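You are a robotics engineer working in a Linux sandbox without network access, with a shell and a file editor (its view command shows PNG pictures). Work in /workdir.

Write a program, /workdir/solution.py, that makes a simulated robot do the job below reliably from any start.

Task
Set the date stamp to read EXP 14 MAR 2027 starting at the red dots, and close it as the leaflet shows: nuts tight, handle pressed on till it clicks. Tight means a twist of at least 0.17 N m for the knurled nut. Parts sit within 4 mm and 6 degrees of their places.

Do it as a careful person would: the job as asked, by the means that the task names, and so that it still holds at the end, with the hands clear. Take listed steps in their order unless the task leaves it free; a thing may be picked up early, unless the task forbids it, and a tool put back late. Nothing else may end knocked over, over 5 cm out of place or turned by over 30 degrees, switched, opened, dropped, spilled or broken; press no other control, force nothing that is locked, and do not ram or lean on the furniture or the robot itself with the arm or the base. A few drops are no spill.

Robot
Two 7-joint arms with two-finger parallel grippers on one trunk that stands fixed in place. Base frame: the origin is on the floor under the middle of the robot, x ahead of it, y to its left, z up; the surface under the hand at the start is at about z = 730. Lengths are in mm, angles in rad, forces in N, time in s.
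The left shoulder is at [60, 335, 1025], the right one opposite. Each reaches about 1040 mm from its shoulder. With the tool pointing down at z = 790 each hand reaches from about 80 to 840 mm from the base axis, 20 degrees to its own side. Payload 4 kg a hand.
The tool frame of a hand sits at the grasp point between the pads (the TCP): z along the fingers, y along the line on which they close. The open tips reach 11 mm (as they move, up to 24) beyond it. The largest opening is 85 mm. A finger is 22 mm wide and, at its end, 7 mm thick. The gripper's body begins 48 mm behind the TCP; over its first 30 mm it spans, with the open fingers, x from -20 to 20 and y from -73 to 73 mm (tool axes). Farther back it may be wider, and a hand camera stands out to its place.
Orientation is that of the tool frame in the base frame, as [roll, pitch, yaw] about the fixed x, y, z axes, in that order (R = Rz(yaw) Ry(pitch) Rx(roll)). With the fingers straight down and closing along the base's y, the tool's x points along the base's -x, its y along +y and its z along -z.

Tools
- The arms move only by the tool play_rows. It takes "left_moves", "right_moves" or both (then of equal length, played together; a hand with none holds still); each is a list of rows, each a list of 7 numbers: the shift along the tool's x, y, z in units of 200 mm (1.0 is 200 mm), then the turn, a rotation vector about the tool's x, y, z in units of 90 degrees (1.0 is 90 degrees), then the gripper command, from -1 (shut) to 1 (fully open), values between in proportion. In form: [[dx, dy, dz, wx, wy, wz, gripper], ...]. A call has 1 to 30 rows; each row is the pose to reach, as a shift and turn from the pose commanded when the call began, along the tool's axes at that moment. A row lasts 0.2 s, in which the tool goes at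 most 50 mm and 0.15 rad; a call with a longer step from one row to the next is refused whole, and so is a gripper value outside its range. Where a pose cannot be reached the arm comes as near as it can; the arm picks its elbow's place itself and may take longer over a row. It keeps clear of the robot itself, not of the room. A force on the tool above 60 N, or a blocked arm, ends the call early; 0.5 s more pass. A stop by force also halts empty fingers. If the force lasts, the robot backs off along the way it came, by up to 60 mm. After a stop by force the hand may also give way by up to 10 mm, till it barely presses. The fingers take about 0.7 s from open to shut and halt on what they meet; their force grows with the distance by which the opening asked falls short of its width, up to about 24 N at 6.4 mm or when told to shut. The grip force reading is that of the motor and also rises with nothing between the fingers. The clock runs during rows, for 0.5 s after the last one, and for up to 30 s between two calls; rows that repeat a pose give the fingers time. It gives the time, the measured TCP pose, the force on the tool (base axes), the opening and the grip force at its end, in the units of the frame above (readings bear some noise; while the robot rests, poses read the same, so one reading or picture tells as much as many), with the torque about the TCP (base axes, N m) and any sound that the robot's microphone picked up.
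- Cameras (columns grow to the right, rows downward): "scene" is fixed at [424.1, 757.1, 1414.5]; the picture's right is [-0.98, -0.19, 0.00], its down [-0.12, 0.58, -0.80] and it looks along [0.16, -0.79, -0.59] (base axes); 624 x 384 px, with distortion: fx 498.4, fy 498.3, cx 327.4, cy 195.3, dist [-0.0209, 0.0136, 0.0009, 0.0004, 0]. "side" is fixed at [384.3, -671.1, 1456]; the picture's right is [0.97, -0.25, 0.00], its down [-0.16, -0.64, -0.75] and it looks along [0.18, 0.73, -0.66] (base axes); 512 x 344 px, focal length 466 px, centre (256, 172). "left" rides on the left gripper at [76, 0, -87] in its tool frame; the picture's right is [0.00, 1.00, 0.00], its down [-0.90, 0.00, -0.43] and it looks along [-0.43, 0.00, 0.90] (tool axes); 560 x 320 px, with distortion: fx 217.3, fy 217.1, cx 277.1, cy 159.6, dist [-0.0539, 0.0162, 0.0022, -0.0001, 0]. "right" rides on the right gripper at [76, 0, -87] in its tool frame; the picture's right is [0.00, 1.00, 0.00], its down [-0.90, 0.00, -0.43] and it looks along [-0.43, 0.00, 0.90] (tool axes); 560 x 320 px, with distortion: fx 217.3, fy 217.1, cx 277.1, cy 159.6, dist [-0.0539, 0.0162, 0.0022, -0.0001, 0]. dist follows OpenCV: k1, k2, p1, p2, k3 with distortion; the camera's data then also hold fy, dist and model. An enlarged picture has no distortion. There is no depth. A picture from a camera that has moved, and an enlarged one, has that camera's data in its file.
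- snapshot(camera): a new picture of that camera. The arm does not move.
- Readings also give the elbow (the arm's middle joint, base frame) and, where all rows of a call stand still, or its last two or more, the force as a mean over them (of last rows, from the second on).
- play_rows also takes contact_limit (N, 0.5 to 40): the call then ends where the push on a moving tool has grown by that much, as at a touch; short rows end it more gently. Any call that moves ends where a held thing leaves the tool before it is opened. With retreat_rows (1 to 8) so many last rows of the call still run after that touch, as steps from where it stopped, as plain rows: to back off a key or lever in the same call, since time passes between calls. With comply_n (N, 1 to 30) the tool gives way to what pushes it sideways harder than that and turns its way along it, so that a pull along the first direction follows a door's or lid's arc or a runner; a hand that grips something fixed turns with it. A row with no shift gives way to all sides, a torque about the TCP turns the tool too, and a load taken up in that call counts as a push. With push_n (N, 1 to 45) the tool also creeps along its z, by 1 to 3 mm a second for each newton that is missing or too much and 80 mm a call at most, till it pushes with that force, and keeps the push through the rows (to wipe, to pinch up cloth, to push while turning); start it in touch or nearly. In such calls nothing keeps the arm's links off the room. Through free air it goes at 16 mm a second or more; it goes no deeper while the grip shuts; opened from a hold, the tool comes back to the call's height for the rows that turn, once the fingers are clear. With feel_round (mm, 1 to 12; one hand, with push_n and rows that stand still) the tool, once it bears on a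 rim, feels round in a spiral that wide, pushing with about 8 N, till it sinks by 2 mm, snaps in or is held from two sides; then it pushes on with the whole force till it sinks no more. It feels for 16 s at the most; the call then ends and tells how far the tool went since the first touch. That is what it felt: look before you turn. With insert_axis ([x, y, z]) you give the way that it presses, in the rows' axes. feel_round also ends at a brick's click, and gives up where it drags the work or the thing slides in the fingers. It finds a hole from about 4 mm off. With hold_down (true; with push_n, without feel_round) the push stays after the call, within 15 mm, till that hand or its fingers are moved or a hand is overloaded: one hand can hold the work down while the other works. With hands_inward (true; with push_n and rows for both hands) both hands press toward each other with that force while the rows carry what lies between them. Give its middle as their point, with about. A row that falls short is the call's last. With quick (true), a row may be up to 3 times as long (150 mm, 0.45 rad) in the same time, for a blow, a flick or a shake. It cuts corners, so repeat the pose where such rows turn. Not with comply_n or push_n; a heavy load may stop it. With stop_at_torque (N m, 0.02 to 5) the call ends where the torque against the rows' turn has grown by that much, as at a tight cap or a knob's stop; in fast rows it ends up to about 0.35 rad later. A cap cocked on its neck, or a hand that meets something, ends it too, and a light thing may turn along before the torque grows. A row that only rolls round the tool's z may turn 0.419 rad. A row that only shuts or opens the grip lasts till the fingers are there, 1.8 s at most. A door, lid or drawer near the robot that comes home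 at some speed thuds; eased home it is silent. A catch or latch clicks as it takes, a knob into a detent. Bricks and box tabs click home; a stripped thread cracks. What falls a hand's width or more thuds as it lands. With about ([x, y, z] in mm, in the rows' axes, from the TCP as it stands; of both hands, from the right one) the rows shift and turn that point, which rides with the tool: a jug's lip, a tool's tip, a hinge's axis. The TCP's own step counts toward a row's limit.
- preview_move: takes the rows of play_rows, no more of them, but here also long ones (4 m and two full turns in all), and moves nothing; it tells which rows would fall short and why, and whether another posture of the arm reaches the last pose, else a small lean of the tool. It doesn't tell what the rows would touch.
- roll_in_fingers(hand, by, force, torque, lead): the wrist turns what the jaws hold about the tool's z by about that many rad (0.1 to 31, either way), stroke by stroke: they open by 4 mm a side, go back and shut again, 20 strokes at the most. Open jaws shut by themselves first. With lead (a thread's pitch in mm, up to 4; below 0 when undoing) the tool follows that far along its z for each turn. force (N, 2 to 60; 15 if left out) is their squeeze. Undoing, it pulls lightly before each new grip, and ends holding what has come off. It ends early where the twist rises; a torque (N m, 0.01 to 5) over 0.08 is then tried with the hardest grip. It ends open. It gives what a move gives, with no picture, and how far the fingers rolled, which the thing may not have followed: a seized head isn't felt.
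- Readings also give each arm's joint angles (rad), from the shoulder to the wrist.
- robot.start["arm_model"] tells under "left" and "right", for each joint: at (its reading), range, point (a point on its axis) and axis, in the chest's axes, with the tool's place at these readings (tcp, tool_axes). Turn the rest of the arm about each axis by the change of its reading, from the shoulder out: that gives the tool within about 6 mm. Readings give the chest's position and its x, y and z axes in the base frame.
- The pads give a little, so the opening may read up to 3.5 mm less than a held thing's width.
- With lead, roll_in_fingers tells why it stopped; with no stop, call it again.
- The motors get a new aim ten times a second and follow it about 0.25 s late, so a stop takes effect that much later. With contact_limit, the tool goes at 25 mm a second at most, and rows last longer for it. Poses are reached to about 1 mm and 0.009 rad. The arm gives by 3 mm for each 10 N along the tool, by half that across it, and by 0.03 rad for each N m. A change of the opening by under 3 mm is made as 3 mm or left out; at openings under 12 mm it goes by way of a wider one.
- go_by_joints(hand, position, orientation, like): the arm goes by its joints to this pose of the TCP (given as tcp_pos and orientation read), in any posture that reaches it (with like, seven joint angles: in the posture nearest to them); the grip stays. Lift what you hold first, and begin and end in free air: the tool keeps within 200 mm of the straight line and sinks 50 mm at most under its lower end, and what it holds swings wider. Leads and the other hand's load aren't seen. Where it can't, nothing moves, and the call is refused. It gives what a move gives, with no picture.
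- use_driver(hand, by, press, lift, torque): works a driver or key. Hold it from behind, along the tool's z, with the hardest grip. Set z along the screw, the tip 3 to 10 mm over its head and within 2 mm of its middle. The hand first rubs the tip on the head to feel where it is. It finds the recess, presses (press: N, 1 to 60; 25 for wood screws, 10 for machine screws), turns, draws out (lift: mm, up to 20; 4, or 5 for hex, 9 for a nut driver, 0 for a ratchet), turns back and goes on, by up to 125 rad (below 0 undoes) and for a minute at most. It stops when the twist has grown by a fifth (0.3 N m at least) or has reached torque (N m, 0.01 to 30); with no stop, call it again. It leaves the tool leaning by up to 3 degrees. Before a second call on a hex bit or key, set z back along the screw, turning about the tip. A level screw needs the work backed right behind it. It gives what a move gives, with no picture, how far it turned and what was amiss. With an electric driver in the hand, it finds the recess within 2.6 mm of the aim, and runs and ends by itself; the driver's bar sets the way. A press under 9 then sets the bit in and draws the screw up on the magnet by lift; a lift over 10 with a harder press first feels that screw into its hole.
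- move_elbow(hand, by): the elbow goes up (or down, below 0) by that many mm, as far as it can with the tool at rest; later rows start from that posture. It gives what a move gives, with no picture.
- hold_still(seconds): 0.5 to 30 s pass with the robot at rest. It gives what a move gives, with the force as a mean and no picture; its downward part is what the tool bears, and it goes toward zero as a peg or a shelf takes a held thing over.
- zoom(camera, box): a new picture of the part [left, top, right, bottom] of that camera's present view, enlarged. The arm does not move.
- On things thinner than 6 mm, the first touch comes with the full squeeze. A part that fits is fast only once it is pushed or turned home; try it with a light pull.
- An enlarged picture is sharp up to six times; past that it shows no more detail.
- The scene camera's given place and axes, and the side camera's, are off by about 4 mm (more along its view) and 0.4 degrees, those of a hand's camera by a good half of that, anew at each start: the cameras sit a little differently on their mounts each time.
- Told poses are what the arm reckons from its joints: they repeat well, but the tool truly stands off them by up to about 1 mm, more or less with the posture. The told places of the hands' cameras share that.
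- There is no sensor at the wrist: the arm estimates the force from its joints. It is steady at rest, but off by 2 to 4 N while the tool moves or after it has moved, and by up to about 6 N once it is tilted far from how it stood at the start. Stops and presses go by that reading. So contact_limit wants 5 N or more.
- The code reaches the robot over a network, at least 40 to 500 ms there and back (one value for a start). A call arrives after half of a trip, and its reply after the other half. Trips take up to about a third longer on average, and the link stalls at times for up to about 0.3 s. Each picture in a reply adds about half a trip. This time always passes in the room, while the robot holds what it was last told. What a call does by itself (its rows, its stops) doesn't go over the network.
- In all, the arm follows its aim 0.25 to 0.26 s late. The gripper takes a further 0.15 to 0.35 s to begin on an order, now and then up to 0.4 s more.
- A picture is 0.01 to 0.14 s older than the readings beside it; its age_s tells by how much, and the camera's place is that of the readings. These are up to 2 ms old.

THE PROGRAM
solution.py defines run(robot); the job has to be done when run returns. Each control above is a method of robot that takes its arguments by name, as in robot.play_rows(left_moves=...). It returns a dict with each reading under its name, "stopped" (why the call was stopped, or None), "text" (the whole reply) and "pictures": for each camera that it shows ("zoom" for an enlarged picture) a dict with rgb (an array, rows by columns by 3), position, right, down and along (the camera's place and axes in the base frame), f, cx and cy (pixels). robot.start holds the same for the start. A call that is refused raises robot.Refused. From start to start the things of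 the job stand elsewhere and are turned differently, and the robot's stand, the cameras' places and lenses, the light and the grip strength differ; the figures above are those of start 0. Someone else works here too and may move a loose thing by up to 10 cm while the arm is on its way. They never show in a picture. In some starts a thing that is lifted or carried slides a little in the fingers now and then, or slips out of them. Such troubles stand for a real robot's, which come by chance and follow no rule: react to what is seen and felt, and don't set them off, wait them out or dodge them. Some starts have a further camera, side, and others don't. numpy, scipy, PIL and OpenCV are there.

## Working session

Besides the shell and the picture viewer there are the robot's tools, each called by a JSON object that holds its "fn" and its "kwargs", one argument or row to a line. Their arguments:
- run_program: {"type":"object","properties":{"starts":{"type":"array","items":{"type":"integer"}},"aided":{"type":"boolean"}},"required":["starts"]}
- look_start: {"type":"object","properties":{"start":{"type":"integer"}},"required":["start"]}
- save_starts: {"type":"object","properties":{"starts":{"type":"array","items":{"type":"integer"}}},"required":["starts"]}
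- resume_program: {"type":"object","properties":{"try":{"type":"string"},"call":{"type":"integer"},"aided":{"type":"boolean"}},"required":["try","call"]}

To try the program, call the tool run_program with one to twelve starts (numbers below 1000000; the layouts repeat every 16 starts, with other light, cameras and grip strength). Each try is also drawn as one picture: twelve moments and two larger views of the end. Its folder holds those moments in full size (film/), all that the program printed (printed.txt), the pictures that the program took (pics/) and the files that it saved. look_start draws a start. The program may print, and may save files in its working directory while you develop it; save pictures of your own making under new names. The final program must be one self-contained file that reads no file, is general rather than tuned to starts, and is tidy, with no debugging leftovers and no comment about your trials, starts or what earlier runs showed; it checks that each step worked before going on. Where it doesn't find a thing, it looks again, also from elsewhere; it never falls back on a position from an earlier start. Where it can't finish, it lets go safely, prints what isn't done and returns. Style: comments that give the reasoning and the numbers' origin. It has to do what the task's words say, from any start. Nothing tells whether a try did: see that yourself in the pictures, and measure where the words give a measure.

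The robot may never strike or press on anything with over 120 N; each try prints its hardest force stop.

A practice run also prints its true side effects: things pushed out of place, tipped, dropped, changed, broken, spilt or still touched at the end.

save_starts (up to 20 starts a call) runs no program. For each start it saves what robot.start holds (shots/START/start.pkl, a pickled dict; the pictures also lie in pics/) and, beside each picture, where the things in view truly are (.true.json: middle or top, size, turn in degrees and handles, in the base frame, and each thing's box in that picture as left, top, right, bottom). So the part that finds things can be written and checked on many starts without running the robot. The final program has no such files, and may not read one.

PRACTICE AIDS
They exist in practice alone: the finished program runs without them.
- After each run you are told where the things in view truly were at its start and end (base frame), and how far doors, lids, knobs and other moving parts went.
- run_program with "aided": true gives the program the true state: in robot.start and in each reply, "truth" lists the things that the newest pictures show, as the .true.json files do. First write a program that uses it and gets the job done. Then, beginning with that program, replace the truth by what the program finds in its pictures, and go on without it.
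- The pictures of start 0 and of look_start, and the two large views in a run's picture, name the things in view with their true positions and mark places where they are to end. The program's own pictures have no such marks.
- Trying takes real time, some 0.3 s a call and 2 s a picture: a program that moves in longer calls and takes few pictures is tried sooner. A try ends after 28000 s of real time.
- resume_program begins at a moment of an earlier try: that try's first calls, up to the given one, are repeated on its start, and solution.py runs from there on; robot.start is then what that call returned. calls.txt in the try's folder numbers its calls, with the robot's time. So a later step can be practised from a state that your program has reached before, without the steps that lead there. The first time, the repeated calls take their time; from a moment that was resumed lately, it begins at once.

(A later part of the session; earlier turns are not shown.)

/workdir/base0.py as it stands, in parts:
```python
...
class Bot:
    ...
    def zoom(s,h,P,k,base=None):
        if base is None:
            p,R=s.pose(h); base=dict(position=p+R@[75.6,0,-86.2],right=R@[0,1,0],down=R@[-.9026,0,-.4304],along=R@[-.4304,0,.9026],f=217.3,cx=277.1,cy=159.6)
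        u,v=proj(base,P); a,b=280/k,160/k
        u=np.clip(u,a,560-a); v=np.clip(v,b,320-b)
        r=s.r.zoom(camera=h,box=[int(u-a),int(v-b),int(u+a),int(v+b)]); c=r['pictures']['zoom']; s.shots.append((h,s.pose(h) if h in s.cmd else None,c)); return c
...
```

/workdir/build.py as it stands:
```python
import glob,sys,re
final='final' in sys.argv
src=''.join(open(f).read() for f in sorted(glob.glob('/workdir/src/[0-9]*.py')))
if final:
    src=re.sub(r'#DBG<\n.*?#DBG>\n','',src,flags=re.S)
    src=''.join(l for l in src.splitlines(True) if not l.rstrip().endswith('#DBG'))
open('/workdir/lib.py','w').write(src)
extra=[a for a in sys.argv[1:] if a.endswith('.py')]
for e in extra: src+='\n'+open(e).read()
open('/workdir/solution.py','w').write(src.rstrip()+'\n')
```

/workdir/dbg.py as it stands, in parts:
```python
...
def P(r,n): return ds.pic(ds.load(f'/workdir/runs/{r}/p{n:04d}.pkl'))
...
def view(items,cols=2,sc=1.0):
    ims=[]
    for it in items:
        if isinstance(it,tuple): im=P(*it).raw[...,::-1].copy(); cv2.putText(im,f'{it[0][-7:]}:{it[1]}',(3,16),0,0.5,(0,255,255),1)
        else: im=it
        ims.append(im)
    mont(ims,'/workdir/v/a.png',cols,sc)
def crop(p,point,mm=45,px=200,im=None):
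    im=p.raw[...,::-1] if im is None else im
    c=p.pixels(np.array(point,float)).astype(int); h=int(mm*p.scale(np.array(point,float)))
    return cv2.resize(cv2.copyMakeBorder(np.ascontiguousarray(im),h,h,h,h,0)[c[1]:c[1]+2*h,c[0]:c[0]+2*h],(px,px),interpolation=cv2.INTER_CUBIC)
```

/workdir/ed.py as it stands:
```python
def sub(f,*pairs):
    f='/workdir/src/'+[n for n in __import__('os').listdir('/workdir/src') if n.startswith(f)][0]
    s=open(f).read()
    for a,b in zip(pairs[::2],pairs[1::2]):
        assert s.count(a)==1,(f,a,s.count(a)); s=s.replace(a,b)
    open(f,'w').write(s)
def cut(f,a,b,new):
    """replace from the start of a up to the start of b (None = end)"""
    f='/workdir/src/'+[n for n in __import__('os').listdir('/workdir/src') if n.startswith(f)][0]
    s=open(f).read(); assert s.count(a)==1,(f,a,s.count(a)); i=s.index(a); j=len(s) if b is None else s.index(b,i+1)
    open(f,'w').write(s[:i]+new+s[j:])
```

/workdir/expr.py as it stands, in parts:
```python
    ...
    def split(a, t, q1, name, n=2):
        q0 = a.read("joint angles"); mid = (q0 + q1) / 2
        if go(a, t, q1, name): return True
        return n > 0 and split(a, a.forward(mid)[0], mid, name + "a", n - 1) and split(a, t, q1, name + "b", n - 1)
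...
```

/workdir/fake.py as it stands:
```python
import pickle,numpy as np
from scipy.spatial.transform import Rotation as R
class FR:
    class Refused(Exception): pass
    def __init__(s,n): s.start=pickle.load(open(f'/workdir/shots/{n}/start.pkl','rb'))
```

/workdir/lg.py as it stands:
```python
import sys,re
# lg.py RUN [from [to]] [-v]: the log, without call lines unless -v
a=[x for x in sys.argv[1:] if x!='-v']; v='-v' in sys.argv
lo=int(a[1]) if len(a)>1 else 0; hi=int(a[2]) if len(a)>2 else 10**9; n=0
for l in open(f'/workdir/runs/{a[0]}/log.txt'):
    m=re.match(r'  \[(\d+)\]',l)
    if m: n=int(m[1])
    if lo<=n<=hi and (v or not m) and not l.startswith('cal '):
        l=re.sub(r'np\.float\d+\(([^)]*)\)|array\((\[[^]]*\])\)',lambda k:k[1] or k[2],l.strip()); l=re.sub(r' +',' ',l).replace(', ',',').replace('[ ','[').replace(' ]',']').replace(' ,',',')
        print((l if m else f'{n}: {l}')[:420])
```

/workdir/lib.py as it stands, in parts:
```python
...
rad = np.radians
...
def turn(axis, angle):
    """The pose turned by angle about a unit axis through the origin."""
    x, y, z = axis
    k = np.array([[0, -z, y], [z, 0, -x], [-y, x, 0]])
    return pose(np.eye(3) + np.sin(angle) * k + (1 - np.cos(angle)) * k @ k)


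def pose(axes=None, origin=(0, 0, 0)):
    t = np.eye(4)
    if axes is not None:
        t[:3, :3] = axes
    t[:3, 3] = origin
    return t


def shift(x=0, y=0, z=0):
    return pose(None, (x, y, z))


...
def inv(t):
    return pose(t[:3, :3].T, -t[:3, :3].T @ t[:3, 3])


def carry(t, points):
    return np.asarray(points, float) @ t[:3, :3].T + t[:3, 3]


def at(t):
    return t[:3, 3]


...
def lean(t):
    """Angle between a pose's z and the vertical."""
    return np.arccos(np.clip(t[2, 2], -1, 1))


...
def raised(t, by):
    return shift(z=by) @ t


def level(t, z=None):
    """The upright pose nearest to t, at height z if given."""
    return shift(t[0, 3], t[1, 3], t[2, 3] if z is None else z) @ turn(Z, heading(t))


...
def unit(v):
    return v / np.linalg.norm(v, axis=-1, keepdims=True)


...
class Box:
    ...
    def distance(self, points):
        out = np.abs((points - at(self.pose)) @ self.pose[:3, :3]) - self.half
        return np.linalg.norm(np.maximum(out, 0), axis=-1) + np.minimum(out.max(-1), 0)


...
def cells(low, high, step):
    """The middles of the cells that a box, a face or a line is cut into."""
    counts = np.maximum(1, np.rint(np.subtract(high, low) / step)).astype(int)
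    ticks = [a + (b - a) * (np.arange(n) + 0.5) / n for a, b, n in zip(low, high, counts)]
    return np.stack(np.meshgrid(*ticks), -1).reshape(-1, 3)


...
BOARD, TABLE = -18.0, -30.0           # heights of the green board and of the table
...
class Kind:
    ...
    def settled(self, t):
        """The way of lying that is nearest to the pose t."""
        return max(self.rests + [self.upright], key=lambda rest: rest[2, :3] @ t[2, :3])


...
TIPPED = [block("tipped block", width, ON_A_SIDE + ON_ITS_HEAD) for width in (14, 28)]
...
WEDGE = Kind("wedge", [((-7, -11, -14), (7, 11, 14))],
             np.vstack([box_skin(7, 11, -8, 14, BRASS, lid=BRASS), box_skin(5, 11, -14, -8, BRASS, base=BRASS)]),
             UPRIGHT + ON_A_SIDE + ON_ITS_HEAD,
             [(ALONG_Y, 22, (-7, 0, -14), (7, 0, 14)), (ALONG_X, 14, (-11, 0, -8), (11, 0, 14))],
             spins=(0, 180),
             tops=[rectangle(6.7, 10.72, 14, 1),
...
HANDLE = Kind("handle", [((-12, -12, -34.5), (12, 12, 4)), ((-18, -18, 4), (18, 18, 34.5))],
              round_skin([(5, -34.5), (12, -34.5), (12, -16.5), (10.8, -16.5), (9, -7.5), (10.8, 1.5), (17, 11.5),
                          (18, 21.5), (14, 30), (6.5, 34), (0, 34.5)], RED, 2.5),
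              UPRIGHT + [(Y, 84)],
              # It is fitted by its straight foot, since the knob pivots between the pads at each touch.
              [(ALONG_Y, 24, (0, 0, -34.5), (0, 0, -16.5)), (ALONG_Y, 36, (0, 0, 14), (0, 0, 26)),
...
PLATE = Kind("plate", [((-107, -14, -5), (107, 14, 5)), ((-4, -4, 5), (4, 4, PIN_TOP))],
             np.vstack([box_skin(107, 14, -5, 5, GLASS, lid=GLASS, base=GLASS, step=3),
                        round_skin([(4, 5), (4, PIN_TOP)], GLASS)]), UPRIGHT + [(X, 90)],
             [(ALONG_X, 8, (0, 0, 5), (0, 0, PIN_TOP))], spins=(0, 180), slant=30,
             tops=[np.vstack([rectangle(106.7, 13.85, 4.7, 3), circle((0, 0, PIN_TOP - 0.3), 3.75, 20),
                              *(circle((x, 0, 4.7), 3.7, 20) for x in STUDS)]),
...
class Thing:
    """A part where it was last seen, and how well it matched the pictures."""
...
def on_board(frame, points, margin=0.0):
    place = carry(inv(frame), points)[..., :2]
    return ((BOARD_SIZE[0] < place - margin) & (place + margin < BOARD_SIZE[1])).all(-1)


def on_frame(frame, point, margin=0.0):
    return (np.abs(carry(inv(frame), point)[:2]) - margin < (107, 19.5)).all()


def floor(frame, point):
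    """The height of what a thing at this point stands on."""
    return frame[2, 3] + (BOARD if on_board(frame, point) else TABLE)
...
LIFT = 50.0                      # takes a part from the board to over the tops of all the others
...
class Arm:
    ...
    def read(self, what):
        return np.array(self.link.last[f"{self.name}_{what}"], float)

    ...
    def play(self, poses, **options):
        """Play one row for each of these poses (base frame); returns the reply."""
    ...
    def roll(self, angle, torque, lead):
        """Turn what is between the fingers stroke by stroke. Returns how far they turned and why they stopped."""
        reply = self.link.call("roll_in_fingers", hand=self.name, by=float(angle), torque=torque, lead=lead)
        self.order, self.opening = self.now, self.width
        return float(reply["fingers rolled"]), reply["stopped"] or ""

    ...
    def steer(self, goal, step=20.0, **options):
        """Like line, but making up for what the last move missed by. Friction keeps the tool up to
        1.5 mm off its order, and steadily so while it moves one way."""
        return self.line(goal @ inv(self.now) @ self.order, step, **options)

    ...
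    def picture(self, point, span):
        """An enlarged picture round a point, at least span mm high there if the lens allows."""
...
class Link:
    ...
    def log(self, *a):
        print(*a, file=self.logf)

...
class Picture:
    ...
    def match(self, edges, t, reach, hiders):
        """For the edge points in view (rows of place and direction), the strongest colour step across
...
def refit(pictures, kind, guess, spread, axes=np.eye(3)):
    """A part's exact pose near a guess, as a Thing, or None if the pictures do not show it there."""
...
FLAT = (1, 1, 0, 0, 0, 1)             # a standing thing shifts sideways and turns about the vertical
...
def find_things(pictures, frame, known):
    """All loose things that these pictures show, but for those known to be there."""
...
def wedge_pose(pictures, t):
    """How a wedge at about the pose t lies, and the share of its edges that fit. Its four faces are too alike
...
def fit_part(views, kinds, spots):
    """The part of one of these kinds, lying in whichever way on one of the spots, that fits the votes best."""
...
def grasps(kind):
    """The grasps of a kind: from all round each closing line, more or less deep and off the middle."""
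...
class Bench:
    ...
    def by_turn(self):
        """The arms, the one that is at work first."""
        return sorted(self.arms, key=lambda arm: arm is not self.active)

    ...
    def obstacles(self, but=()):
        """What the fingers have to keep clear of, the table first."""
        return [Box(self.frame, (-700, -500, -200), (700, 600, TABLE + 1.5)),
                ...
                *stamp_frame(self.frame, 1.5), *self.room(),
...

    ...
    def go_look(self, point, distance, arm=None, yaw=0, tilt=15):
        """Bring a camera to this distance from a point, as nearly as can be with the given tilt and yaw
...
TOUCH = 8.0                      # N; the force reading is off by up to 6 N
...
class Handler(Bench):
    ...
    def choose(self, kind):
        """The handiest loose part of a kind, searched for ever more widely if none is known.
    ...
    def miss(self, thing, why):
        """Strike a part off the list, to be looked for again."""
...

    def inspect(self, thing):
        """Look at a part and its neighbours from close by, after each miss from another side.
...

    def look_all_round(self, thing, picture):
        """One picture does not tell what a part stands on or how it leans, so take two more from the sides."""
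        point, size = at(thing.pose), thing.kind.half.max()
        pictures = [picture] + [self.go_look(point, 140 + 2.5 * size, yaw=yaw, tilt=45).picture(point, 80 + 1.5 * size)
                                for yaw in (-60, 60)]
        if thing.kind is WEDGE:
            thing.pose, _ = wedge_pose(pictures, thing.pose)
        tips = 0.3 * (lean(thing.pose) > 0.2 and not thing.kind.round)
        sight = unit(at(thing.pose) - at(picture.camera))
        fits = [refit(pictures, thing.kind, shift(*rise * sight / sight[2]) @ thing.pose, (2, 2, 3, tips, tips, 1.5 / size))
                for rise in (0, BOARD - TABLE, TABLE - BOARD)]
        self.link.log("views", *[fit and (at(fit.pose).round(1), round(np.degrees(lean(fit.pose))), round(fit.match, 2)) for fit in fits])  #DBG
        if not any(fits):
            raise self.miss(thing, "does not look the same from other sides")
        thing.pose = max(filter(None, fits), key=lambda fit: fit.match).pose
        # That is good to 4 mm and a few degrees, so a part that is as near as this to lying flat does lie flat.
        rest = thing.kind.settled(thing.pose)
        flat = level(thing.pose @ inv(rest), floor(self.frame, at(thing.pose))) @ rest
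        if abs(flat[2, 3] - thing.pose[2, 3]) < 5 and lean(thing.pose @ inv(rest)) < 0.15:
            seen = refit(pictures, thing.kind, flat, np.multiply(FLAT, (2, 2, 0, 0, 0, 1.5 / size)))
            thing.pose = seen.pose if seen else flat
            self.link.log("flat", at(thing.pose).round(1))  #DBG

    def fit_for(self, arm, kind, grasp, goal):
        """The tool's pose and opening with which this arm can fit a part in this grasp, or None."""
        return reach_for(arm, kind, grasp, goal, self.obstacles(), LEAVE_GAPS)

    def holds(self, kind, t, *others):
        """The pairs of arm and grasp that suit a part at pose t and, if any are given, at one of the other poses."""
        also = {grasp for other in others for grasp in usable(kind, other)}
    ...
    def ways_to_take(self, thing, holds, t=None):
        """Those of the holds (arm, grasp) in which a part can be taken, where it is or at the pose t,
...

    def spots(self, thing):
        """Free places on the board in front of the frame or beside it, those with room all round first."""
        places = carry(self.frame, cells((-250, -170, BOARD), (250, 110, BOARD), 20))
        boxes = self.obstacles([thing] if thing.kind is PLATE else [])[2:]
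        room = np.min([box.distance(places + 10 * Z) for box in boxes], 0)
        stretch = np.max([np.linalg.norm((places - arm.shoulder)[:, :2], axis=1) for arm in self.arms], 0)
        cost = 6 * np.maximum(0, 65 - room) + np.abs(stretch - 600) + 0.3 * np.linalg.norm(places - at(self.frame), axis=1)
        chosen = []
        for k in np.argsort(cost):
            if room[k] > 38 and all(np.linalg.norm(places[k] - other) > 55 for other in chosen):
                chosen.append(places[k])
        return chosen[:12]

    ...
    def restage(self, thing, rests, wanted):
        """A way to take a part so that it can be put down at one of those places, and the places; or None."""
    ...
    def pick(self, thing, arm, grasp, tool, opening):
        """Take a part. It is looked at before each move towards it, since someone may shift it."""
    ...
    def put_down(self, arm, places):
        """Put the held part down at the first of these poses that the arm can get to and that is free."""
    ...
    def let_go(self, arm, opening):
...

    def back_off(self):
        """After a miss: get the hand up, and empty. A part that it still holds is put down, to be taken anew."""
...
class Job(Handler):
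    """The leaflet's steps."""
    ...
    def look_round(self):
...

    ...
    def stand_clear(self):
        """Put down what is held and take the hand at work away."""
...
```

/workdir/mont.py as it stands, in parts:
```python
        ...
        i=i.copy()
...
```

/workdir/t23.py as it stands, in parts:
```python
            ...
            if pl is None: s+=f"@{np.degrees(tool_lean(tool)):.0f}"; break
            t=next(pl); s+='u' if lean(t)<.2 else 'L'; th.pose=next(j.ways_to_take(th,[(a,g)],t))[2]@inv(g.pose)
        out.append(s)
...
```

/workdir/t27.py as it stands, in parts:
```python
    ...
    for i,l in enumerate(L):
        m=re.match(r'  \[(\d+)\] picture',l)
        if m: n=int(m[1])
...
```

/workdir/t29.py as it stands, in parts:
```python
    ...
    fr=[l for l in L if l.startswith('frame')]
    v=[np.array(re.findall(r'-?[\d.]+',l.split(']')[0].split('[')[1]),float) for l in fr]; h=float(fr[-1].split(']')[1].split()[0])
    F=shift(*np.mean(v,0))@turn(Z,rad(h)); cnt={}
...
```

```bash
cd /workdir; cat > exph3.py <<'EOF'
def run(robot):
    job = Job(robot); L = job.link.log
    job.look_round()
    def truth(arm):
        r = robot.zoom(camera="scene", box=[0, 0, 624, 384]); job.link.calls += 1
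        T = r.get("truth", []); T = T.get("things") if isinstance(T, dict) else T
        T = [t for t in T if "handle" in t["name"]]
        return [(np.round(np.array(t["centre"]) - at(arm.now), 1).tolist(), t.get("tilt")) for t in T], arm.width
    def find(x, z, width): return min((g for g in grasps(HANDLE) if g.width == width), key=lambda g: np.linalg.norm(at(g.pose) - (x, 0, z)))
    def test(g, rest):
        thing = job.inspect(job.choose(HANDLE))
        holds = [(a, g) for a in job.by_turn()]
        way = next(job.ways_to_take(thing, holds), None)
        if way is None:
            move = job.restage(thing, [rest], holds)
            if move is None: print("no way", at(g.pose).round(1)); return
            job.pick(thing, *move[0]); job.put_down(move[0][0], move[1])
            thing = job.inspect(job.choose(HANDLE)); way = next(job.ways_to_take(thing, holds), None)
            if way is None: print("no way 2"); return
        job.pick(thing, *way); arm = way[0]
        print(at(g.pose).round(1)[[0, 2]], arm.read("grip_force"), truth(arm), end=" ")
        for _ in range(2):
            arm.play([arm.order] * 30); print(truth(arm), end=" ")
        print()
        arm.steer(raised(arm.now, -LIFT - 3), 4, contact_limit=TOUCH); job.things.append(Thing(HANDLE, thing.pose)); job.let_go(arm, way[3])
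    for x, z, w, rest in ((-13.7, 29.6, 36, 1), (-16.5, 31.6, 36, 1), (-16.7, 20, 36, 1), (-17.1, -21.9, 24, 1), (-20.5, -21.1, 24, 1), (12, -8.6, 24, 0), (16.1, -7.5, 24, 0)):
        try: test(find(x, z, w), HANDLE.rests[rest])
        except Trouble as e:
            print("TROUBLE", e); job.back_off()
    job.stand_clear()
EOF
python3 build.py exph3.py
```

```text
(no output)
```

{"fn": "run_program", "kwargs": {
  "starts": [91],
  "aided": true
}}

```text
start 91: the program ran to its end; ended at 566 s after 250 calls; force stops 0; side effects: none; picture: runs/034_start91/film.png
truly, at the start (base frame, mm): expiry type block middle [450.0, -133.0, 758.0], turned 115.0 degrees; figure one type block middle [344.0, 95.0, 758.0], turned 50.0 degrees; figure four type block middle [342.0, -126.0, 758.0], turned 77.0 degrees; march type block middle [501.0, -128.0, 758.0], turned -121.0 degrees; figure two type block middle [729.0, -133.0, 758.0], turned 39.0 degrees; figure zero type block middle [376.0, 8.0, 758.0], turned 136.0 degrees; figure two type block middle [479.0, 96.0, 758.0], turned 147.0 degrees; figure seven type block middle [597.0, -112.0, 758.0], turned 58.0 degrees; brass wedge middle [878.0, -80.0, 756.0], turned -84.0 degrees; clear back plate middle [575.0, 140.0, 755.0], turned 0.0 degrees; knurled nut middle [294.0, 131.0, 748.0], turned 105.0 degrees; knurled nut middle [417.0, 130.0, 748.0], turned -117.0 degrees; stamp handle middle [793.0, 113.0, 757.0], turned 161.0 degrees; leaflet middle [575.0, 284.0, 875.0], turned 0.0 degrees; green work board middle [575.0, 120.0, 740.0], turned 0.0 degrees; stamp frame middle [575.0, 45.0, 772.0], turned 0.0 degrees
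truly, at the end (base frame, mm): expiry type block middle [450.0, -133.0, 758.0], turned 115.0 degrees; figure one type block middle [344.0, 95.0, 758.0], turned 50.0 degrees; figure four type block middle [342.0, -126.0, 758.0], turned 77.0 degrees; march type block middle [501.0, -128.0, 758.0], turned -121.0 degrees; figure two type block middle [729.0, -133.0, 758.0], turned 39.0 degrees; figure zero type block middle [376.0, 8.0, 758.0], turned 136.0 degrees; figure two type block middle [479.0, 96.0, 758.0], turned 147.0 degrees; figure seven type block middle [597.0, -112.0, 758.0], turned 58.0 degrees; brass wedge middle [878.0, -80.0, 756.0], turned -84.0 degrees; clear back plate middle [575.0, 140.0, 755.0], turned 0.0 degrees; knurled nut middle [294.0, 131.0, 748.0], turned 105.0 degrees; knurled nut middle [417.0, 130.0, 748.0], turned -117.0 degrees; stamp handle middle [506.0, -49.0, 757.0], turned 62.0 degrees; leaflet middle [575.0, 284.0, 875.0], turned 0.0 degrees; door lever middle [-11.0, 572.0, 1021.0], turned to -0.0 degrees (shut 0.0, open 40.0)
truly, parts that move: door lever turns from 0 (shut) to 40 (open) degrees: -0 at the start, -0 to -0 on the way, -0 at the end
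[-13.7  29.6] 24.2 ([([-18.3, -18.0, -17.3], 84)], 35.3) ([([-18.5, -18.3, -18.0], 84)], 35.3) ([([-18.5, -18.3, -18.0], 84)], 35.3) 
[-16.5  31.6] 24.0 ([([-19.8, -21.6, -20.1], 84)], 35.3) ([([-20.1, -21.6, -19.7], 84)], 35.3) ([([-20.1, -21.6, -19.7], 84)], 35.3) 
[-16.7  20. ] 23.6 ([([-10.4, -11.1, -20.1], 84)], 35.3) ([([-10.2, -11.2, -19.9], 84)], 35.3) ([([-10.2, -11.2, -19.9], 84)], 35.3) 
[-17.1 -21.9] 24.1 ([([15.7, 18.0, -15.8], 84)], 23.1) ([([16.0, 17.7, -15.2], 84)], 23.1) ([([16.0, 17.7, -15.2], 84)], 23.1) 
[-20.5 -21.1] 23.8 ([([15.9, 17.2, -19.8], 83)], 22.0) ([([16.0, 17.2, -19.2], 83)], 22.0) ([([16.0, 17.1, -19.2], 83)], 22.0) 
[12.  -8.6] 23.9 ([([13.3, -0.5, 7.8], 0)], 23.4) ([([13.2, -0.4, 8.5], 0)], 23.4) ([([13.2, -0.4, 8.5], 0)], 23.4) 
[16.1 -7.5] 24.1 ([([15.6, -2.6, 6.9], 1)], 22.4) ([([15.6, -2.6, 7.1], 1)], 22.4) ([([15.6, -2.7, 7.1], 1)], 22.4) 
TROUBLE the handle left the fingers
```

```bash
cd /workdir; python3 lg.py 034_start91 238 250 -v | grep -v picture | cut -c1-210; python3 lg.py 034_start91 | grep -E "pick|put|held" | cut -c1-130
```

```text
[238] 532.0 play_rows left p[464.4,-53.4,819.1] F[0.6,2.4,-1.4] T[-0.22,-0.16,-0.33] w22.4 g24.1
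[240] 539.2 play_rows left p[464.4,-53.4,818.9] F[0.3,2.5,-1.6] T[-0.26,-0.18,-0.35] w22.4 g23.9
[242] 546.4 play_rows left p[464.4,-53.3,818.9] F[0.8,2.4,-1.6] T[-0.24,-0.15,-0.32] w22.4 g23.9
[244] 550.3 play_rows left {'contact_limit': 8.0} p[465.4,-57.1,787.8] F[-1.0,3.7,9.2] T[-0.63,-0.34,-0.72] w0.0 g14.3 stopped in row 13 (left hand): the force on the tool changed by as much as was asked; the c
[245] 551.7 play_rows left p[464.9,-53.3,801.6] F[0.0,3.5,-2.4] T[-0.44,-0.35,-0.44] w0.0 g18.4 stopped in row 3 (left hand): the held thing left the tool; the commanded pose is now the measured one stopped in 
[246] 552.7 play_rows left p[464.6,-53.3,809.9] F[-0.6,3.0,-3.0] T[-0.31,-0.4,-0.47] w0.0 g18.5
[247] 555.3 go_by_joints left p[464.9,-53.4,860.7] F[-0.7,2.5,-2.8] T[-0.3,-0.3,-0.21] w0.0 g18.1
[248] 564.1 go_by_joints left p[370.3,399.7,1219.8] F[0.1,0.4,0.9] T[-0.05,0.05,-0.05] w0.0 g18.3
[249] 565.5 go_by_joints left p[370.1,399.9,1169.9] F[1.4,2.2,-0.5] T[-0.26,0.24,-0.02] w0.0 g17.9
72: pick handle left [793.2 112.7 757.9] [790.3 113.7 771.] [-172. 13.] 85.0 [-13.2 -2.8 -0.] 0.39
81: put [595.3 -34.9 757.9] [-44. 13.]
89: pick handle left [593.8 -34.8 757.9] [613.4 -14.9 774.6] [-135. 29.] 52.0 [-13.7 0. 29.6] 1.12
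109: pick handle left [593.4 -34.7 757.9] [614.3 -13.6 777.6] [-135. 29.] 52.0 [-16.5 0. 31.6] 0.74
128: pick handle left [592.5 -35.4 757.9] [605.1 -22.3 776.6] [-134. 6.] 52.0 [-16.7 0. 20.] 1.12
147: pick handle left [592.9 -34.7 757.9] [576.7 -51.8 772.6] [-133. 6.] 52.0 [-17.1 0. -21.9] 1.03
166: pick handle left [592.9 -35. 757.9] [577.4 -52.2 776.1] [-132. 6.] 52.0 [-20.5 0. -21.1] 0.73
185: pick handle left [593.2 -34.8 757.9] [612.2 -14.3 774.6] [-133. 29.] 52.0 [-13.7 0. 29.6] 1.12
194: put [475.3 -55. 776.7] [30. 55.]
198: held ([5.18,0.95,-0.],[0.,0.,0.],0.88)
203: pick handle left [478. -54.5 776.7] [466.1 -54.5 768.1] [0. 55.] 47.0 [12. 0. -8.6] 0.89
227: pick handle left [478.8 -56.1 776.7] [462.9 -53.6 769.2] [-9. 55.] 52.0 [16.1 0. -7.5] 0.31
```

```bash
cd /workdir; cat > t32.py <<'EOF'
import re,glob,numpy as np
for f in sorted(glob.glob('runs/025_*/log.txt')+glob.glob('runs/033_*/log.txt')):
    out=[];k=None;h=None;g=[]
    for l in open(f):
        if l.startswith('pick'): k=l.split()[1]; h=None
        m=re.search(r' g([\d.]+)',l)
        if m and float(m[1])>21 and ' w0.0' not in l: g.append(float(m[1]))
        if l.startswith('held') and k not in('handle',):
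            v=re.search(r'\[(.*?)\]',l); h=float(v[1].split(',')[0]) if v else 99
            if abs(h)>1.6: out.append(f'{k}:dx{h:.1f}')
        if l.startswith('seat') and h is not None and k not in('handle','nut','plate'):
            z=float(re.search(r'\[(.*?)\]',l)[1].split()[2]); h=None
            if z>2: out.append(f'{k}:z{z:.1f}')
        if l.startswith('MISSED') and ('fingers' in l): out.append('*'+l.split()[2]+l.split()[3][:1])
    print(f.split('/')[1][9:],round(np.median(g)),*out)
EOF
python3 t32.py; python3 lg.py 033_start87 | grep -A22 "pick wedge" | grep -v stock | cut -c1-130 | head -24;  python3 lg.py 033_start91 | grep -B14 "4 does not" | cut -c1-120
```

```text
48 38 wedge:z13.6
49 41 *0l *2l
50 30
51 28
52 30 MAR:dx-2.7 MAR:z4.1 7:dx-1.8 7:z2.1 wedge:z12.7
53 31 1:dx2.1 plate:dx99.0 *plateh
56 28 tipped:dx-5.4 MAR:dx-2.6 MAR:z3.7 *nutl
57 31 1:z5.1
58 36
60 27
61 42 wedge:z13.1
62 31 EXP:z2.4
80 35 wedge:z13.5
81 36 1:dx-1.9 1:z3.0 plate:dx99.0 *plateh *nutl
82 41 MAR:z2.9 *handlel
83 41
84 25 2:dx99.0 7:dx-2.2 7:z3.2
85 27 wedge:z13.2
86 29
87 44 wedge:z10.3
88 27 tipped:dx-4.0 wedge:z13.2
89 33
90 40
91 24 4:dx-2.0 4:z3.6 *wedgel *handlel *handlel *handlel *handlel *handlel
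329: pick wedge left [654.2 213.7 757.5] [654.2 213.7 778.5] [50. 0.] 38.0 [-0. 0. 21.] 1.0
332: seen ([1.75,0.12,0.],-0.27,1.0)
335: seen ([0.67,0.62,0.],0.22,1.0)
338: put [535.5 -66.7 757.5] [-90. 0.]
340: held ([-0.4,-0.,0.],[0.,0.,0.],1.0)
346: faces [1.0,0.46,1.0,0.46,0.3,0.43,0.24,0.42,0.68,0.24,0.68,0.28,0.65,0.4,0.65,0.4]
346: pick wedge right [535.9 -65.2 757.5] [536. -70.7 784.] [90. 0.] 38.0 [5.5 0. 26.5] 0.57
350: seen ([-0.21,2.84,0.],-0.11,1.0)
353: seen ([-0.15,0.69,0.],-0.01,1.0)
359: held ([-0.16,0.,0.],[0.,0.,0.],0.87)
360: local [-1.16 0.54 0.] 0.72
365: seat [-0.78 0.86 10.3] [0 0 0]
366: follow 10.2
369: seat [0.11 0.46 12.6] [0. -0.9 0.]
372: seat [0.32 1.16 13.1] [0. 0.9 0.]
375: seat [-0.09 0.26 13.] [0. -1.7 0.]
378: seat [-0.58 0.06 13.2] [0. 1.7 0.]
381: seat [0.21 0.26 13.1] [1.5 0. 0.]
384: seat [-0.39 0.96 13.] [1.5 -0.9 0.]
387: seat [-0.88 0.46 13.] [1.5 0.9 0.]
390: seat [-0.49 1.46 12.9] [1.5 -1.7 0.]
393: seat [0.02 0.56 13.] [1.5 1.7 0.]
396: seat [-0.69 0.37 10.4] [-1.5 0. 0.]
397: follow 10.5
120: stock 4[342,-126,759]/0:0.99
120: pick 4 right [342.2 -126.3 758.8] [343.5 -120.9 787.8] [-103. 0.] 38.0 [5.5 0. 29.] 0.58
123: seen ([-0.39,-0.07,0.],0.08,0.99)
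126: seen ([-0.41,-0.35,0.],0.95,0.96)
131: held ([-2.04,0.35,0.],[0.,0.,0.],0.96)
132: local [0.41 -0.07 0.] 0.78
137: seat [0.09 0.06 3.59] [3.5 0. 0.]
140: seat [0.79 0.36 3.79] [3.5 0.5 0.]
143: seat [0.49 0.16 3.59] [3.5 -0.5 0.]
146: seat [-0.11 0.06 3.39] [6 0 0]
149: seat [0.69 0.06 3.29] [6 1 0]
152: seat [-0.41 0.16 3.39] [6 -1 0]
155: seat [-0.41 0.06 3.29] [6. 1.6 0.]
158: seat [0.89 0.56 3.39] [6. -1.6 0.]
159: MISSED the 4 does not go into its place
```

```bash
cd /workdir; python3 lg.py 033_start90 | grep -B7 -A3 "no clear way" | cut -c1-170 | head -30; python3 lg.py 033_start88 | grep -B5 -A6 "cannot be taken" | cut -c1-170 | head -36
```

```text
515: pick handle right [554.7 -19.5 759.] [555.4 -47.5 775.7] [91. 29.] 52.0 [-13.7 0. 29.6] 1.0
517: seen ([-0.12,0.87,0.],0.04,0.86)
520: seen ([0.43,-1.24,0.],0.66,0.81)
524: put [534.7 144.2 777.8] [150. 55.]
528: held ([6.35,0.81,0.],[0.,0.,0.],0.78)
533: stock handle[530,146,778]/0:0.78
533: pick handle left [530.3 145.5 777.8] [516.2 137.6 770.3] [29. 55.] 52.0 [16.1 0. -7.5] 0.49
535: MISSED the left arm found no clear way
537: stock handle[531,146,778]/0:0.80
537: pick handle left [530.6 145.9 777.8] [530.4 162. 770.3] [-89. 55.] 52.0 [16.1 0. -7.5] 0.49
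540: seen ([0.21,-0.86,0.],-2.04,0.74)
543: seen ([0.53,2.22,0.],1.15,0.75)
552: held ([-3.54,0.19,-0.],[0.,0.,0.],0.6)
553: local [-0.42 0.77 0.] 0.67
557: seat [-0.04 0.65 1.39] [0. 0. 0.]
559: MISSED the left arm found no clear way
564: over right (0,0,95.5) 8
565: local [0.14 0.56 0.] 0.78
568: pressed 15 0.1
124: slid [-1.07 -0.39 0.3]
127: check ([-1.15,-0.09,0.],0.99)
127: == done 2 at call 127
130: stock 2[718,-306,760]/0:0.99 tipped block[702,-368,738]/90:0.42
136: views ([702.6,-368.5,736.3],94,0.67) ([703.1,-369.,736.8],90,0.65) ([703.5,-368.2,735.6],94,0.67)
136: MISSED the tipped block cannot be taken where it is
142: stock 3[646,-266,760]/0:0.97 2[718,-306,760]/0:0.98 handle[758,-255,759]/84:0.85 tipped block[703,-368,738]/90:0.37
144: stock tipped block[702,-369,738]/90:0.43
151: views ([702.8,-368.6,736.],93,0.7) ([702.8,-368.6,736.],93,0.7) ([703.1,-369.9,734.4],86,0.67)
151: MISSED the tipped block cannot be taken where it is
157: stock 2[718,-305,760]/0:0.98 3[645,-266,760]/0:0.97 handle[757,-255,759]/84:0.85 tipped block[702,-368,738]/90:0.37
188: stock 3[646,-265,760]/0:0.97 2[718,-305,760]/0:0.99 MAY[555,-190,760]/0:0.98 0[515,-165,760]/0:0.99 5[566,10,760]/0:0.98 MAR[792,160,760]/0:0.99 7[580,189,760]/0:0.9
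191: stock tipped block[702,-368,738]/90:0.44
197: views ([702.7,-368.8,736.],93,0.7) ([703.7,-369.,736.1],90,0.68) ([703.7,-370.5,732.5],80,0.65)
197: pick tipped block right [702.7 -368.8 736.] [698.8 -372.9 762.] [-88. 9.] 38.0 [-26.5 0. 2.5] 0.46
201: seen ([0.37,-0.11,0.],-2.86,0.79)
```

```bash
cd /workdir; cat > t33.py <<'EOF'
from dbg import *
import re,sys,glob
class Lk:
    def log(s,*a): pass
for f in sorted(glob.glob('runs/02[05]_*/log.txt')+glob.glob('runs/03[03]_*/log.txt'))[int(sys.argv[1])::2]:
    run=f.split('/')[1]; L=open(f).read().split('\n'); pics=[]
    fr=[l for l in L if l.startswith('frame')]
    if len(fr)<2: continue
    v=[np.array(re.findall(r'-?[\d.]+',l.split(']')[0].split('[')[1]),float) for l in fr]; h=float(fr[-1].split(']')[1].split()[0])
    F=shift(*np.mean(v,0))@turn(Z,rad(h)); seen=[]
    for i,l in enumerate(L):
        m=re.match(r'  \[(\d+)\] picture',l)
        if m: pics.append(int(m[1]))
        if l.startswith('views') and '[' in l:
            c=np.array(re.findall(r'-?[\d.]+',re.search(r'\[(.*?)\]',l)[1]),float)
            if sum(np.linalg.norm(c-s)<8 for s in seen)>=2: continue
            seen.append(c)
            try: ps=[P(run,n) for n in pics[-3:]]
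            except Exception: continue
            for p in ps: p.arm.link=Lk()
            ths=[t for t in find_things(ps[:1],F,[]) if np.linalg.norm(at(t.pose)[:2]-c[:2])<20 and t.kind in TIPPED]
            if not ths or on_frame(F,c,10): continue
            th=ths[0]; size=th.kind.half.max(); sight=unit(at(th.pose)-at(ps[0].camera))
            fits=[refit(ps,th.kind,shift(*rise*sight/sight[2])@th.pose,(2,2,3,.3,.3,1.5/size)) for rise in (0,12,-12)]
            if not any(fits): continue
            b=max(filter(None,fits),key=lambda f:f.match); rest=th.kind.settled(b.pose); flat=level(b.pose@inv(rest),floor(F,at(b.pose)))@rest
            fl=refit(ps,th.kind,flat,(2,2,0,0,0,1.5/size)); fz=refit(ps,th.kind,flat,(2,2,2,0,0,1.5/size))
            print(run[1:].replace('_start','/'),pics[-1],at(b.pose).round(),'off',round(np.degrees(lean(b.pose@inv(rest)))),'dz',round(b.pose[2,3]-flat[2,3],1),'m',round(b.match,2),'flat',fl and round(fl.match,2),fz and round(fz.match,2),flush=True)
EOF
(python3 t33.py 0 > /tmp/o0 2>&1 &); timeout 560 python3 t33.py 1 > /tmp/o1 2>&1; sleep 15; sort /tmp/o0 /tmp/o1 | cut -c1-110
```

```text
20/30 295 [591.  -8. 749.] off 6 dz -1.2 m 0.83 flat 0.79 0.82
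20/30 320 [591.  -8. 748.] off 6 dz -1.9 m 0.83 flat 0.77 0.82
20/30 395 [537.  29. 741.] off 7 dz -16.2 m 0.62 flat None 0.58
20/30 412 [536.  30. 748.] off 3 dz -2.1 m 0.83 flat 0.73 0.82
20/30 434 [618.  36. 741.] off 6 dz -15.7 m 0.62 flat None 0.58
20/30 451 [618.  35. 748.] off 2 dz -2.3 m 0.84 flat 0.75 0.83
20/30 504 [536.  35. 748.] off 2 dz -2.0 m 0.85 flat 0.76 0.85
20/34 258 [721. 337. 744.] off 38 dz 6.3 m 0.86 flat 0.28 0.32
20/40 133 [ 702. -368.  736.] off 9 dz -2.2 m 0.77 flat 0.67 0.74
20/40 148 [ 703. -369.  736.] off 10 dz -2.3 m 0.79 flat 0.65 0.73
20/40 219 [536. -66. 748.] off 7 dz -1.7 m 0.86 flat 0.81 0.84
20/40 241 [617. -45. 748.] off 8 dz -1.8 m 0.87 flat 0.82 0.86
20/40 264 [537. -66. 748.] off 4 dz -1.6 m 0.86 flat 0.81 0.84
20/40 287 [614. -45. 748.] off 7 dz -1.9 m 0.87 flat 0.81 0.86
20/41 304 [706. 222. 749.] off 5 dz -1.3 m 0.7 flat 0.67 0.69
20/41 333 [705. 210. 752.] off 10 dz 2.5 m 0.82 flat 0.76 0.78
20/41 350 [705. 210. 752.] off 9 dz 1.9 m 0.83 flat 0.78 0.79
25/50 258 [721. 337. 744.] off 38 dz 6.1 m 0.83 flat 0.27 0.31
25/56 137 [ 703. -369.  735.] off 12 dz -2.7 m 0.68 flat 0.52 0.62
25/56 160 [555. -67. 747.] off 6 dz -2.9 m 0.79 flat 0.7 0.78
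30/65 290 [622.  47. 741.] off 7 dz -15.7 m 0.53 flat None 0.48
30/65 307 [621.  47. 748.] off 6 dz -2.4 m 0.79 flat 0.71 0.76
30/67 288 [554.  87. 742.] off 8 dz -14.8 m 0.56 flat None 0.52
30/67 308 [553.  87. 749.] off 6 dz -1.4 m 0.79 flat 0.76 0.77
30/73 280 [668. 221. 752.] off 5 dz -1.7 m 0.68 flat 0.61 0.66
30/73 303 [668. 222. 751.] off 4 dz -2.0 m 0.69 flat 0.59 0.66
30/79 297 [658.  -2. 760.] off 40 dz 0.7 m 0.78 flat 0.3 0.31
```

```bash
cd /workdir; python3 lg.py 030_start65 270 312 | cut -c1-170; python3 lg.py 030_start67 270 310 | cut -c1-170; python3 -c "
from dbg import *
import glob
def last(r,lo,hi): return [int(f[-8:-4]) for f in sorted(glob.glob(f'runs/{r}/p*.pkl')) if lo<=int(f[-8:-4])<=hi]
view([crop(P(r,n),pt,30,220) for r,lo,hi,pt in (('030_start65',284,290,(621,47,749)),('030_start67',282,288,(553,87,749))) for n in last(r,lo,hi)[-3:]],6,1)"
```

```text
272: FORCED 0 0.65
274: MISSED the 0 left the fingers
282: stock MAY[556,-89,760]/0:0.98 2[743,-28,760]/0:0.99 5[565,111,760]/0:0.98 3[646,-164,760]/0:0.98 handle[704,-161,759]/84:0.86 nut[744,245,750]/0:0.87 tipped block[62
284: stock tipped block[621,47,757]/90:0.57
290: views ([621.7,46.9,742.4],96,0.53) ([621.1,45.9,741.5],93,0.51) ([621.7,47.,742.5],96,0.52)
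290: MISSED the tipped block cannot be taken where it is
298: stock MAY[556,-89,760]/0:0.98 5[565,111,760]/0:0.99 3[646,-163,760]/0:0.99 2[742,-29,760]/0:0.99 wedge[512,126,757]/0:0.89 nut[745,246,750]/0:0.88 tipped block[621,4
300: stock 5[565,110,760]/0:1.00 tipped block[621,47,750]/90:0.63
307: views ([620.9,46.8,748.],93,0.78) ([621.4,47.4,749.7],98,0.76) ([621.,46.8,747.9],93,0.77)
307: flat [620.1 46.3 750.1]
307: pick tipped block left [620.1 46.3 750.1] [603.5 51.5 772.7] [-17. 45.] 38.0 [-22.6 0. 17.3] 0.3
310: seen ([-0.42,0.08,0.],2.1,0.55)
270: MISSED the 2 left the fingers
280: stock 5[540,-84,760]/0:0.95 MAY[740,-93,760]/0:0.96 wedge[637,-76,757]/0:0.77 nut[328,168,750]/0:0.81 nut[398,56,750]/0:0.83 tipped block[553,88,750]/90:0.54 plate[5
282: stock tipped block[552,88,757]/90:0.60
288: views ([553.4,86.4,742.9],95,0.55) ([552.8,84.9,744.2],93,0.47) ([553.7,86.8,742.3],96,0.56)
288: MISSED the tipped block cannot be taken where it is
298: stock 5[540,-84,760]/0:0.95 MAY[740,-94,760]/0:0.96 wedge[636,-76,757]/0:0.77 nut[328,167,750]/0:0.77 nut[397,56,750]/0:0.84 tipped block[553,88,750]/90:0.52 plate[5
300: stock tipped block[553,88,750]/90:0.55 plate[598,124,748]/0:0.86
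308: views ([552.6,87.1,749.3],92,0.79) ([553.4,86.9,748.2],96,0.77) ([552.9,87.6,748.8],95,0.79)
308: MISSED the tipped block cannot be taken where it is
```

View /workdir/v/a.png

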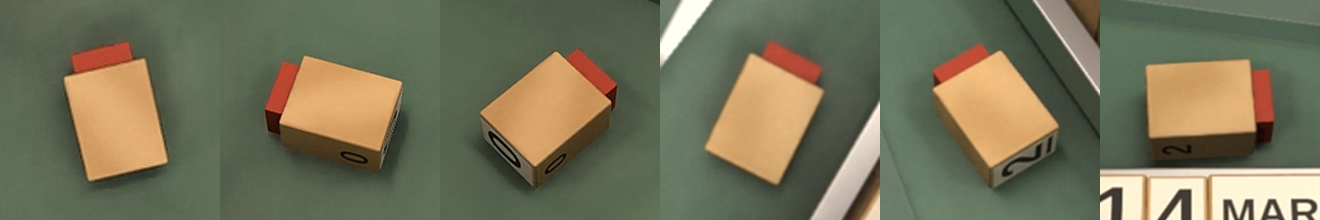

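```bash
cd /workdir; cat > e_tmp.py <<'EOF'
from ed import *
cut('80','    def look_all_round(','    def fit_for(','''    def look_all_round(self, thing, picture):
        """One picture does not tell what a part stands on or how it leans, so take two more from the sides."""
        point, size = at(thing.pose), thing.kind.half.max()
        pictures = [picture] + [self.go_look(point, 140 + 2.5 * size, yaw=yaw, tilt=45).picture(point, 80 + 1.5 * size)
                                for yaw in (-60, 60)]
        if thing.kind is WEDGE:
            thing.pose, _ = wedge_pose(pictures, thing.pose)
        if thing.kind in TIPPED and not on_frame(self.frame, point, 10):
            # from above, a narrow block on its side looks the same as a wide one on its end
            spot = np.r_[point[:2], floor(self.frame, point)]
            seen = fit_part([(view, view.votes) for view in pictures], TIPPED, [spot]) or thing
            thing.kind, thing.pose = seen.kind, seen.pose
        tips = 0.3 * (lean(thing.pose) > 0.2 and not thing.kind.round)
        sight = unit(at(thing.pose) - at(picture.camera))
        fits = [refit(pictures, thing.kind, shift(*rise * sight / sight[2]) @ thing.pose, (2, 2, 3, tips, tips, 1.5 / size))
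                for rise in (0, BOARD - TABLE, TABLE - BOARD)]
        self.link.log("views", *[fit and (at(fit.pose).round(1), round(np.degrees(lean(fit.pose))), round(fit.match, 2)) for fit in fits])  #DBG
        if not any(fits):
            raise self.miss(thing, "does not look the same from other sides")
        thing.pose = max(filter(None, fits), key=lambda fit: fit.match).pose
        # That is good to 4 mm and 12 degrees, so a part that is as near as this to lying flat does lie flat.
        rest = thing.kind.settled(thing.pose)
        flat = level(thing.pose @ inv(rest), floor(self.frame, at(thing.pose))) @ rest
        if abs(flat[2, 3] - thing.pose[2, 3]) < 5 and lean(thing.pose @ inv(rest)) < 0.25:
            seen = refit(pictures, thing.kind, flat, np.multiply(FLAT, (2, 2, 0, 0, 0, 1.5 / size)))
            thing.pose = seen.pose if seen else flat
            self.link.log("flat", at(thing.pose).round(1))  #DBG

''')
EOF
python3 e_tmp.py; python3 build.py; python3 - <<'EOF'
s=open('/workdir/t33.py').read()
s=s.replace("            th=ths[0]; size","            th=ths[0]; k0=(th.kind.half[0],round(th.kind.settled(th.pose)[2,3])); th=fit_part([(p,p.votes) for p in ps],TIPPED,[np.r_[at(th.pose)[:2],floor(F,at(th.pose))]]) or th; k1=(th.kind.half[0],round(th.kind.settled(th.pose)[2,3])); size")
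s=s.replace("pics[-1],at(b","pics[-1],*k0,'>',*k1,at(b")
open('/workdir/t33.py','w').write(s)
EOF
(python3 t33.py 0 > /tmp/o0 2>&1 &); timeout 560 python3 t33.py 1 > /tmp/o1 2>&1; sleep 15; sort /tmp/o0 /tmp/o1 | cut -c1-110
```

```text
20/30 295 7.0 7 > 7.0 7 [591.  -8. 749.] off 7 dz -1.3 m 0.83 flat 0.79 0.82
20/30 320 7.0 7 > 7.0 7 [591.  -8. 748.] off 6 dz -1.9 m 0.83 flat 0.77 0.82
20/30 395 14.0 14 > 7.0 7 [536.  30. 748.] off 4 dz -2.2 m 0.84 flat 0.73 0.82
20/30 412 7.0 7 > 7.0 7 [536.  30. 748.] off 3 dz -2.1 m 0.83 flat 0.73 0.82
20/30 434 14.0 14 > 7.0 7 [618.  35. 748.] off 5 dz -1.9 m 0.83 flat 0.75 0.82
20/30 451 7.0 7 > 7.0 7 [618.  35. 748.] off 5 dz -2.1 m 0.85 flat 0.75 0.83
20/30 504 7.0 7 > 7.0 7 [536.  35. 748.] off 2 dz -2.0 m 0.85 flat 0.76 0.85
20/34 258 7.0 7 > 7.0 7 [721. 337. 744.] off 38 dz 6.3 m 0.86 flat 0.29 0.32
20/40 133 7.0 7 > 7.0 7 [ 703. -368.  736.] off 10 dz -2.3 m 0.78 flat 0.67 0.74
20/40 148 7.0 7 > 7.0 7 [ 702. -369.  736.] off 8 dz -2.0 m 0.78 flat 0.65 0.73
20/40 219 7.0 7 > 7.0 7 [536. -66. 748.] off 4 dz -1.8 m 0.86 flat 0.81 0.84
20/40 241 7.0 7 > 7.0 7 [617. -45. 748.] off 7 dz -1.9 m 0.87 flat 0.82 0.86
20/40 264 7.0 7 > 7.0 7 [537. -66. 748.] off 4 dz -1.7 m 0.86 flat 0.81 0.84
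20/40 287 7.0 7 > 7.0 7 [614. -45. 748.] off 6 dz -1.8 m 0.87 flat 0.81 0.86
20/41 304 7.0 7 > 7.0 7 [706. 222. 748.] off 4 dz -1.7 m 0.71 flat 0.67 0.69
20/41 333 7.0 7 > 7.0 7 [705. 210. 752.] off 10 dz 2.5 m 0.82 flat 0.76 0.78
20/41 350 7.0 7 > 7.0 7 [705. 210. 753.] off 27 dz 2.9 m 0.83 flat 0.78 0.79
25/50 258 7.0 7 > 7.0 11 [721. 337. 744.] off 54 dz -3.4 m 0.8 flat None None
25/56 137 7.0 7 > 7.0 7 [ 703. -369.  735.] off 13 dz -3.0 m 0.68 flat 0.52 0.62
25/56 160 7.0 7 > 7.0 7 [555. -67. 747.] off 6 dz -2.6 m 0.79 flat 0.7 0.78
30/65 290 14.0 14 > 7.0 7 [621.  47. 748.] off 7 dz -1.8 m 0.77 flat 0.71 0.75
30/65 307 7.0 7 > 7.0 7 [621.  47. 748.] off 4 dz -2.1 m 0.78 flat 0.71 0.76
30/73 280 7.0 11 > 7.0 11 [668. 221. 752.] off 5 dz -1.7 m 0.68 flat 0.61 0.66
30/73 303 7.0 11 > 7.0 11 [669. 222. 751.] off 8 dz -2.6 m 0.69 flat 0.59 0.66
30/79 297 7.0 11 > 7.0 11 [658.  -2. 761.] off 39 dz 1.0 m 0.77 flat 0.31 0.36
```

```bash
cd /workdir; cat > e_tmp.py <<'EOF'
from ed import *
cut('80','    def spots(','        chosen = []','''    def spots(self, thing):
        """Free places on the board in front of the frame or beside it. First come those with room all round,
        within easy reach of both arms and away from the edge, over which a part that slips could roll."""
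        places = carry(self.frame, cells((-250, -170, BOARD), (250, 110, BOARD), 20))
        boxes = self.obstacles([thing] if thing.kind is PLATE else [])[2:]
        room = np.min([box.distance(places + 10 * Z) for box in boxes], 0)
        stretch = np.max([np.linalg.norm((places - arm.shoulder)[:, :2], axis=1) for arm in self.arms], 0)
        cost = (6 * np.maximum(0, 65 - room) + np.abs(stretch - 600) + 0.3 * np.linalg.norm(places - at(self.frame), axis=1)
                + sum(35 * ~on_board(self.frame, places, margin) for margin in (50, 70, 90)))
''')
EOF
python3 e_tmp.py; python3 build.py; sed -i "s/s+='u' if lean(t)<.2 else 'L'; th.pose/s+=('u' if lean(t)<.2 else 'L')+str(round(carry(inv(j.frame),at(t))[1]\/10)); th.pose/" t23.py; python3 t23.py 2 3 5 9 12 13 | tail -6; python3 t11.py 0 1 4 6 8 13
```

```text
2 6 [ 714. -143.] 3L-103u-102@55 3L-103u-102@55 3L-103u-102@55 3u-102@55 3u-102@55 3L-103u-102@55 3u-102@55 3u-102@55 3u-102@55 3u-102@55 3L-103u-102@55 3L-103u-102@55 15 s
3 6 [755. 144.] 3L-103u62@55 3L-103u62@55 3L-103u62@55 3L-103u62@55 3L-103u62@55 2L-103u62@55 3u-102@55 3u-102@55 3u-102@55 3u-102@55 3L-103u62@55 3L-103u62@55 14 s
5 6 [ 711. -234.] 3L-103u-102@55 3L-103u-102@55 3L-103u-102@55 3u-102@55 3u-102@55 3u-102@55 3u-102@55 3u-102@55 3u-102@55 3u-102@55 3L-103u-102@55 3L-103u-102@55 6 s
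9 6 [ 779. -140.] 2L-103u-102@55 2L-103u-102@55 2L-103u-102@55 2L-103u-102@55 3u-102@55 3u-102@55 3u-102@55 3u-102@55 3u-102@55 3u-102@55 2L-103u-102@55 2L-103u-102@55 3 s
12 6 [853.  24.] 3L-103u62@55 2L-103u62@55 2L-103u62@55 6L-103u62@55 3u-102@55 3u-102@55 3u-102@55 3u-102@55 3u-102@55 6L-103u62@55 3L-103u62@55 3L-103u62@55 4 s
13 6 [ 738. -299.] 3L-103u-102@55 3L-103u-102@55 3L-103u-102@55 3u-102@55 3u-102@55 3u-102@55 3u-102@55 3u-102@55 3u-102@55 3u-102@55 3L-103u-102@55 3L-103u-102@55 3 sTraceback (most recent call last):
  File "/workdir/t11.py", line 28, in <module>
    for kind,place,_ in steps:
        ^^^^^^^^^^^^
ValueError: not enough values to unpack (expected 3, got 2)
```

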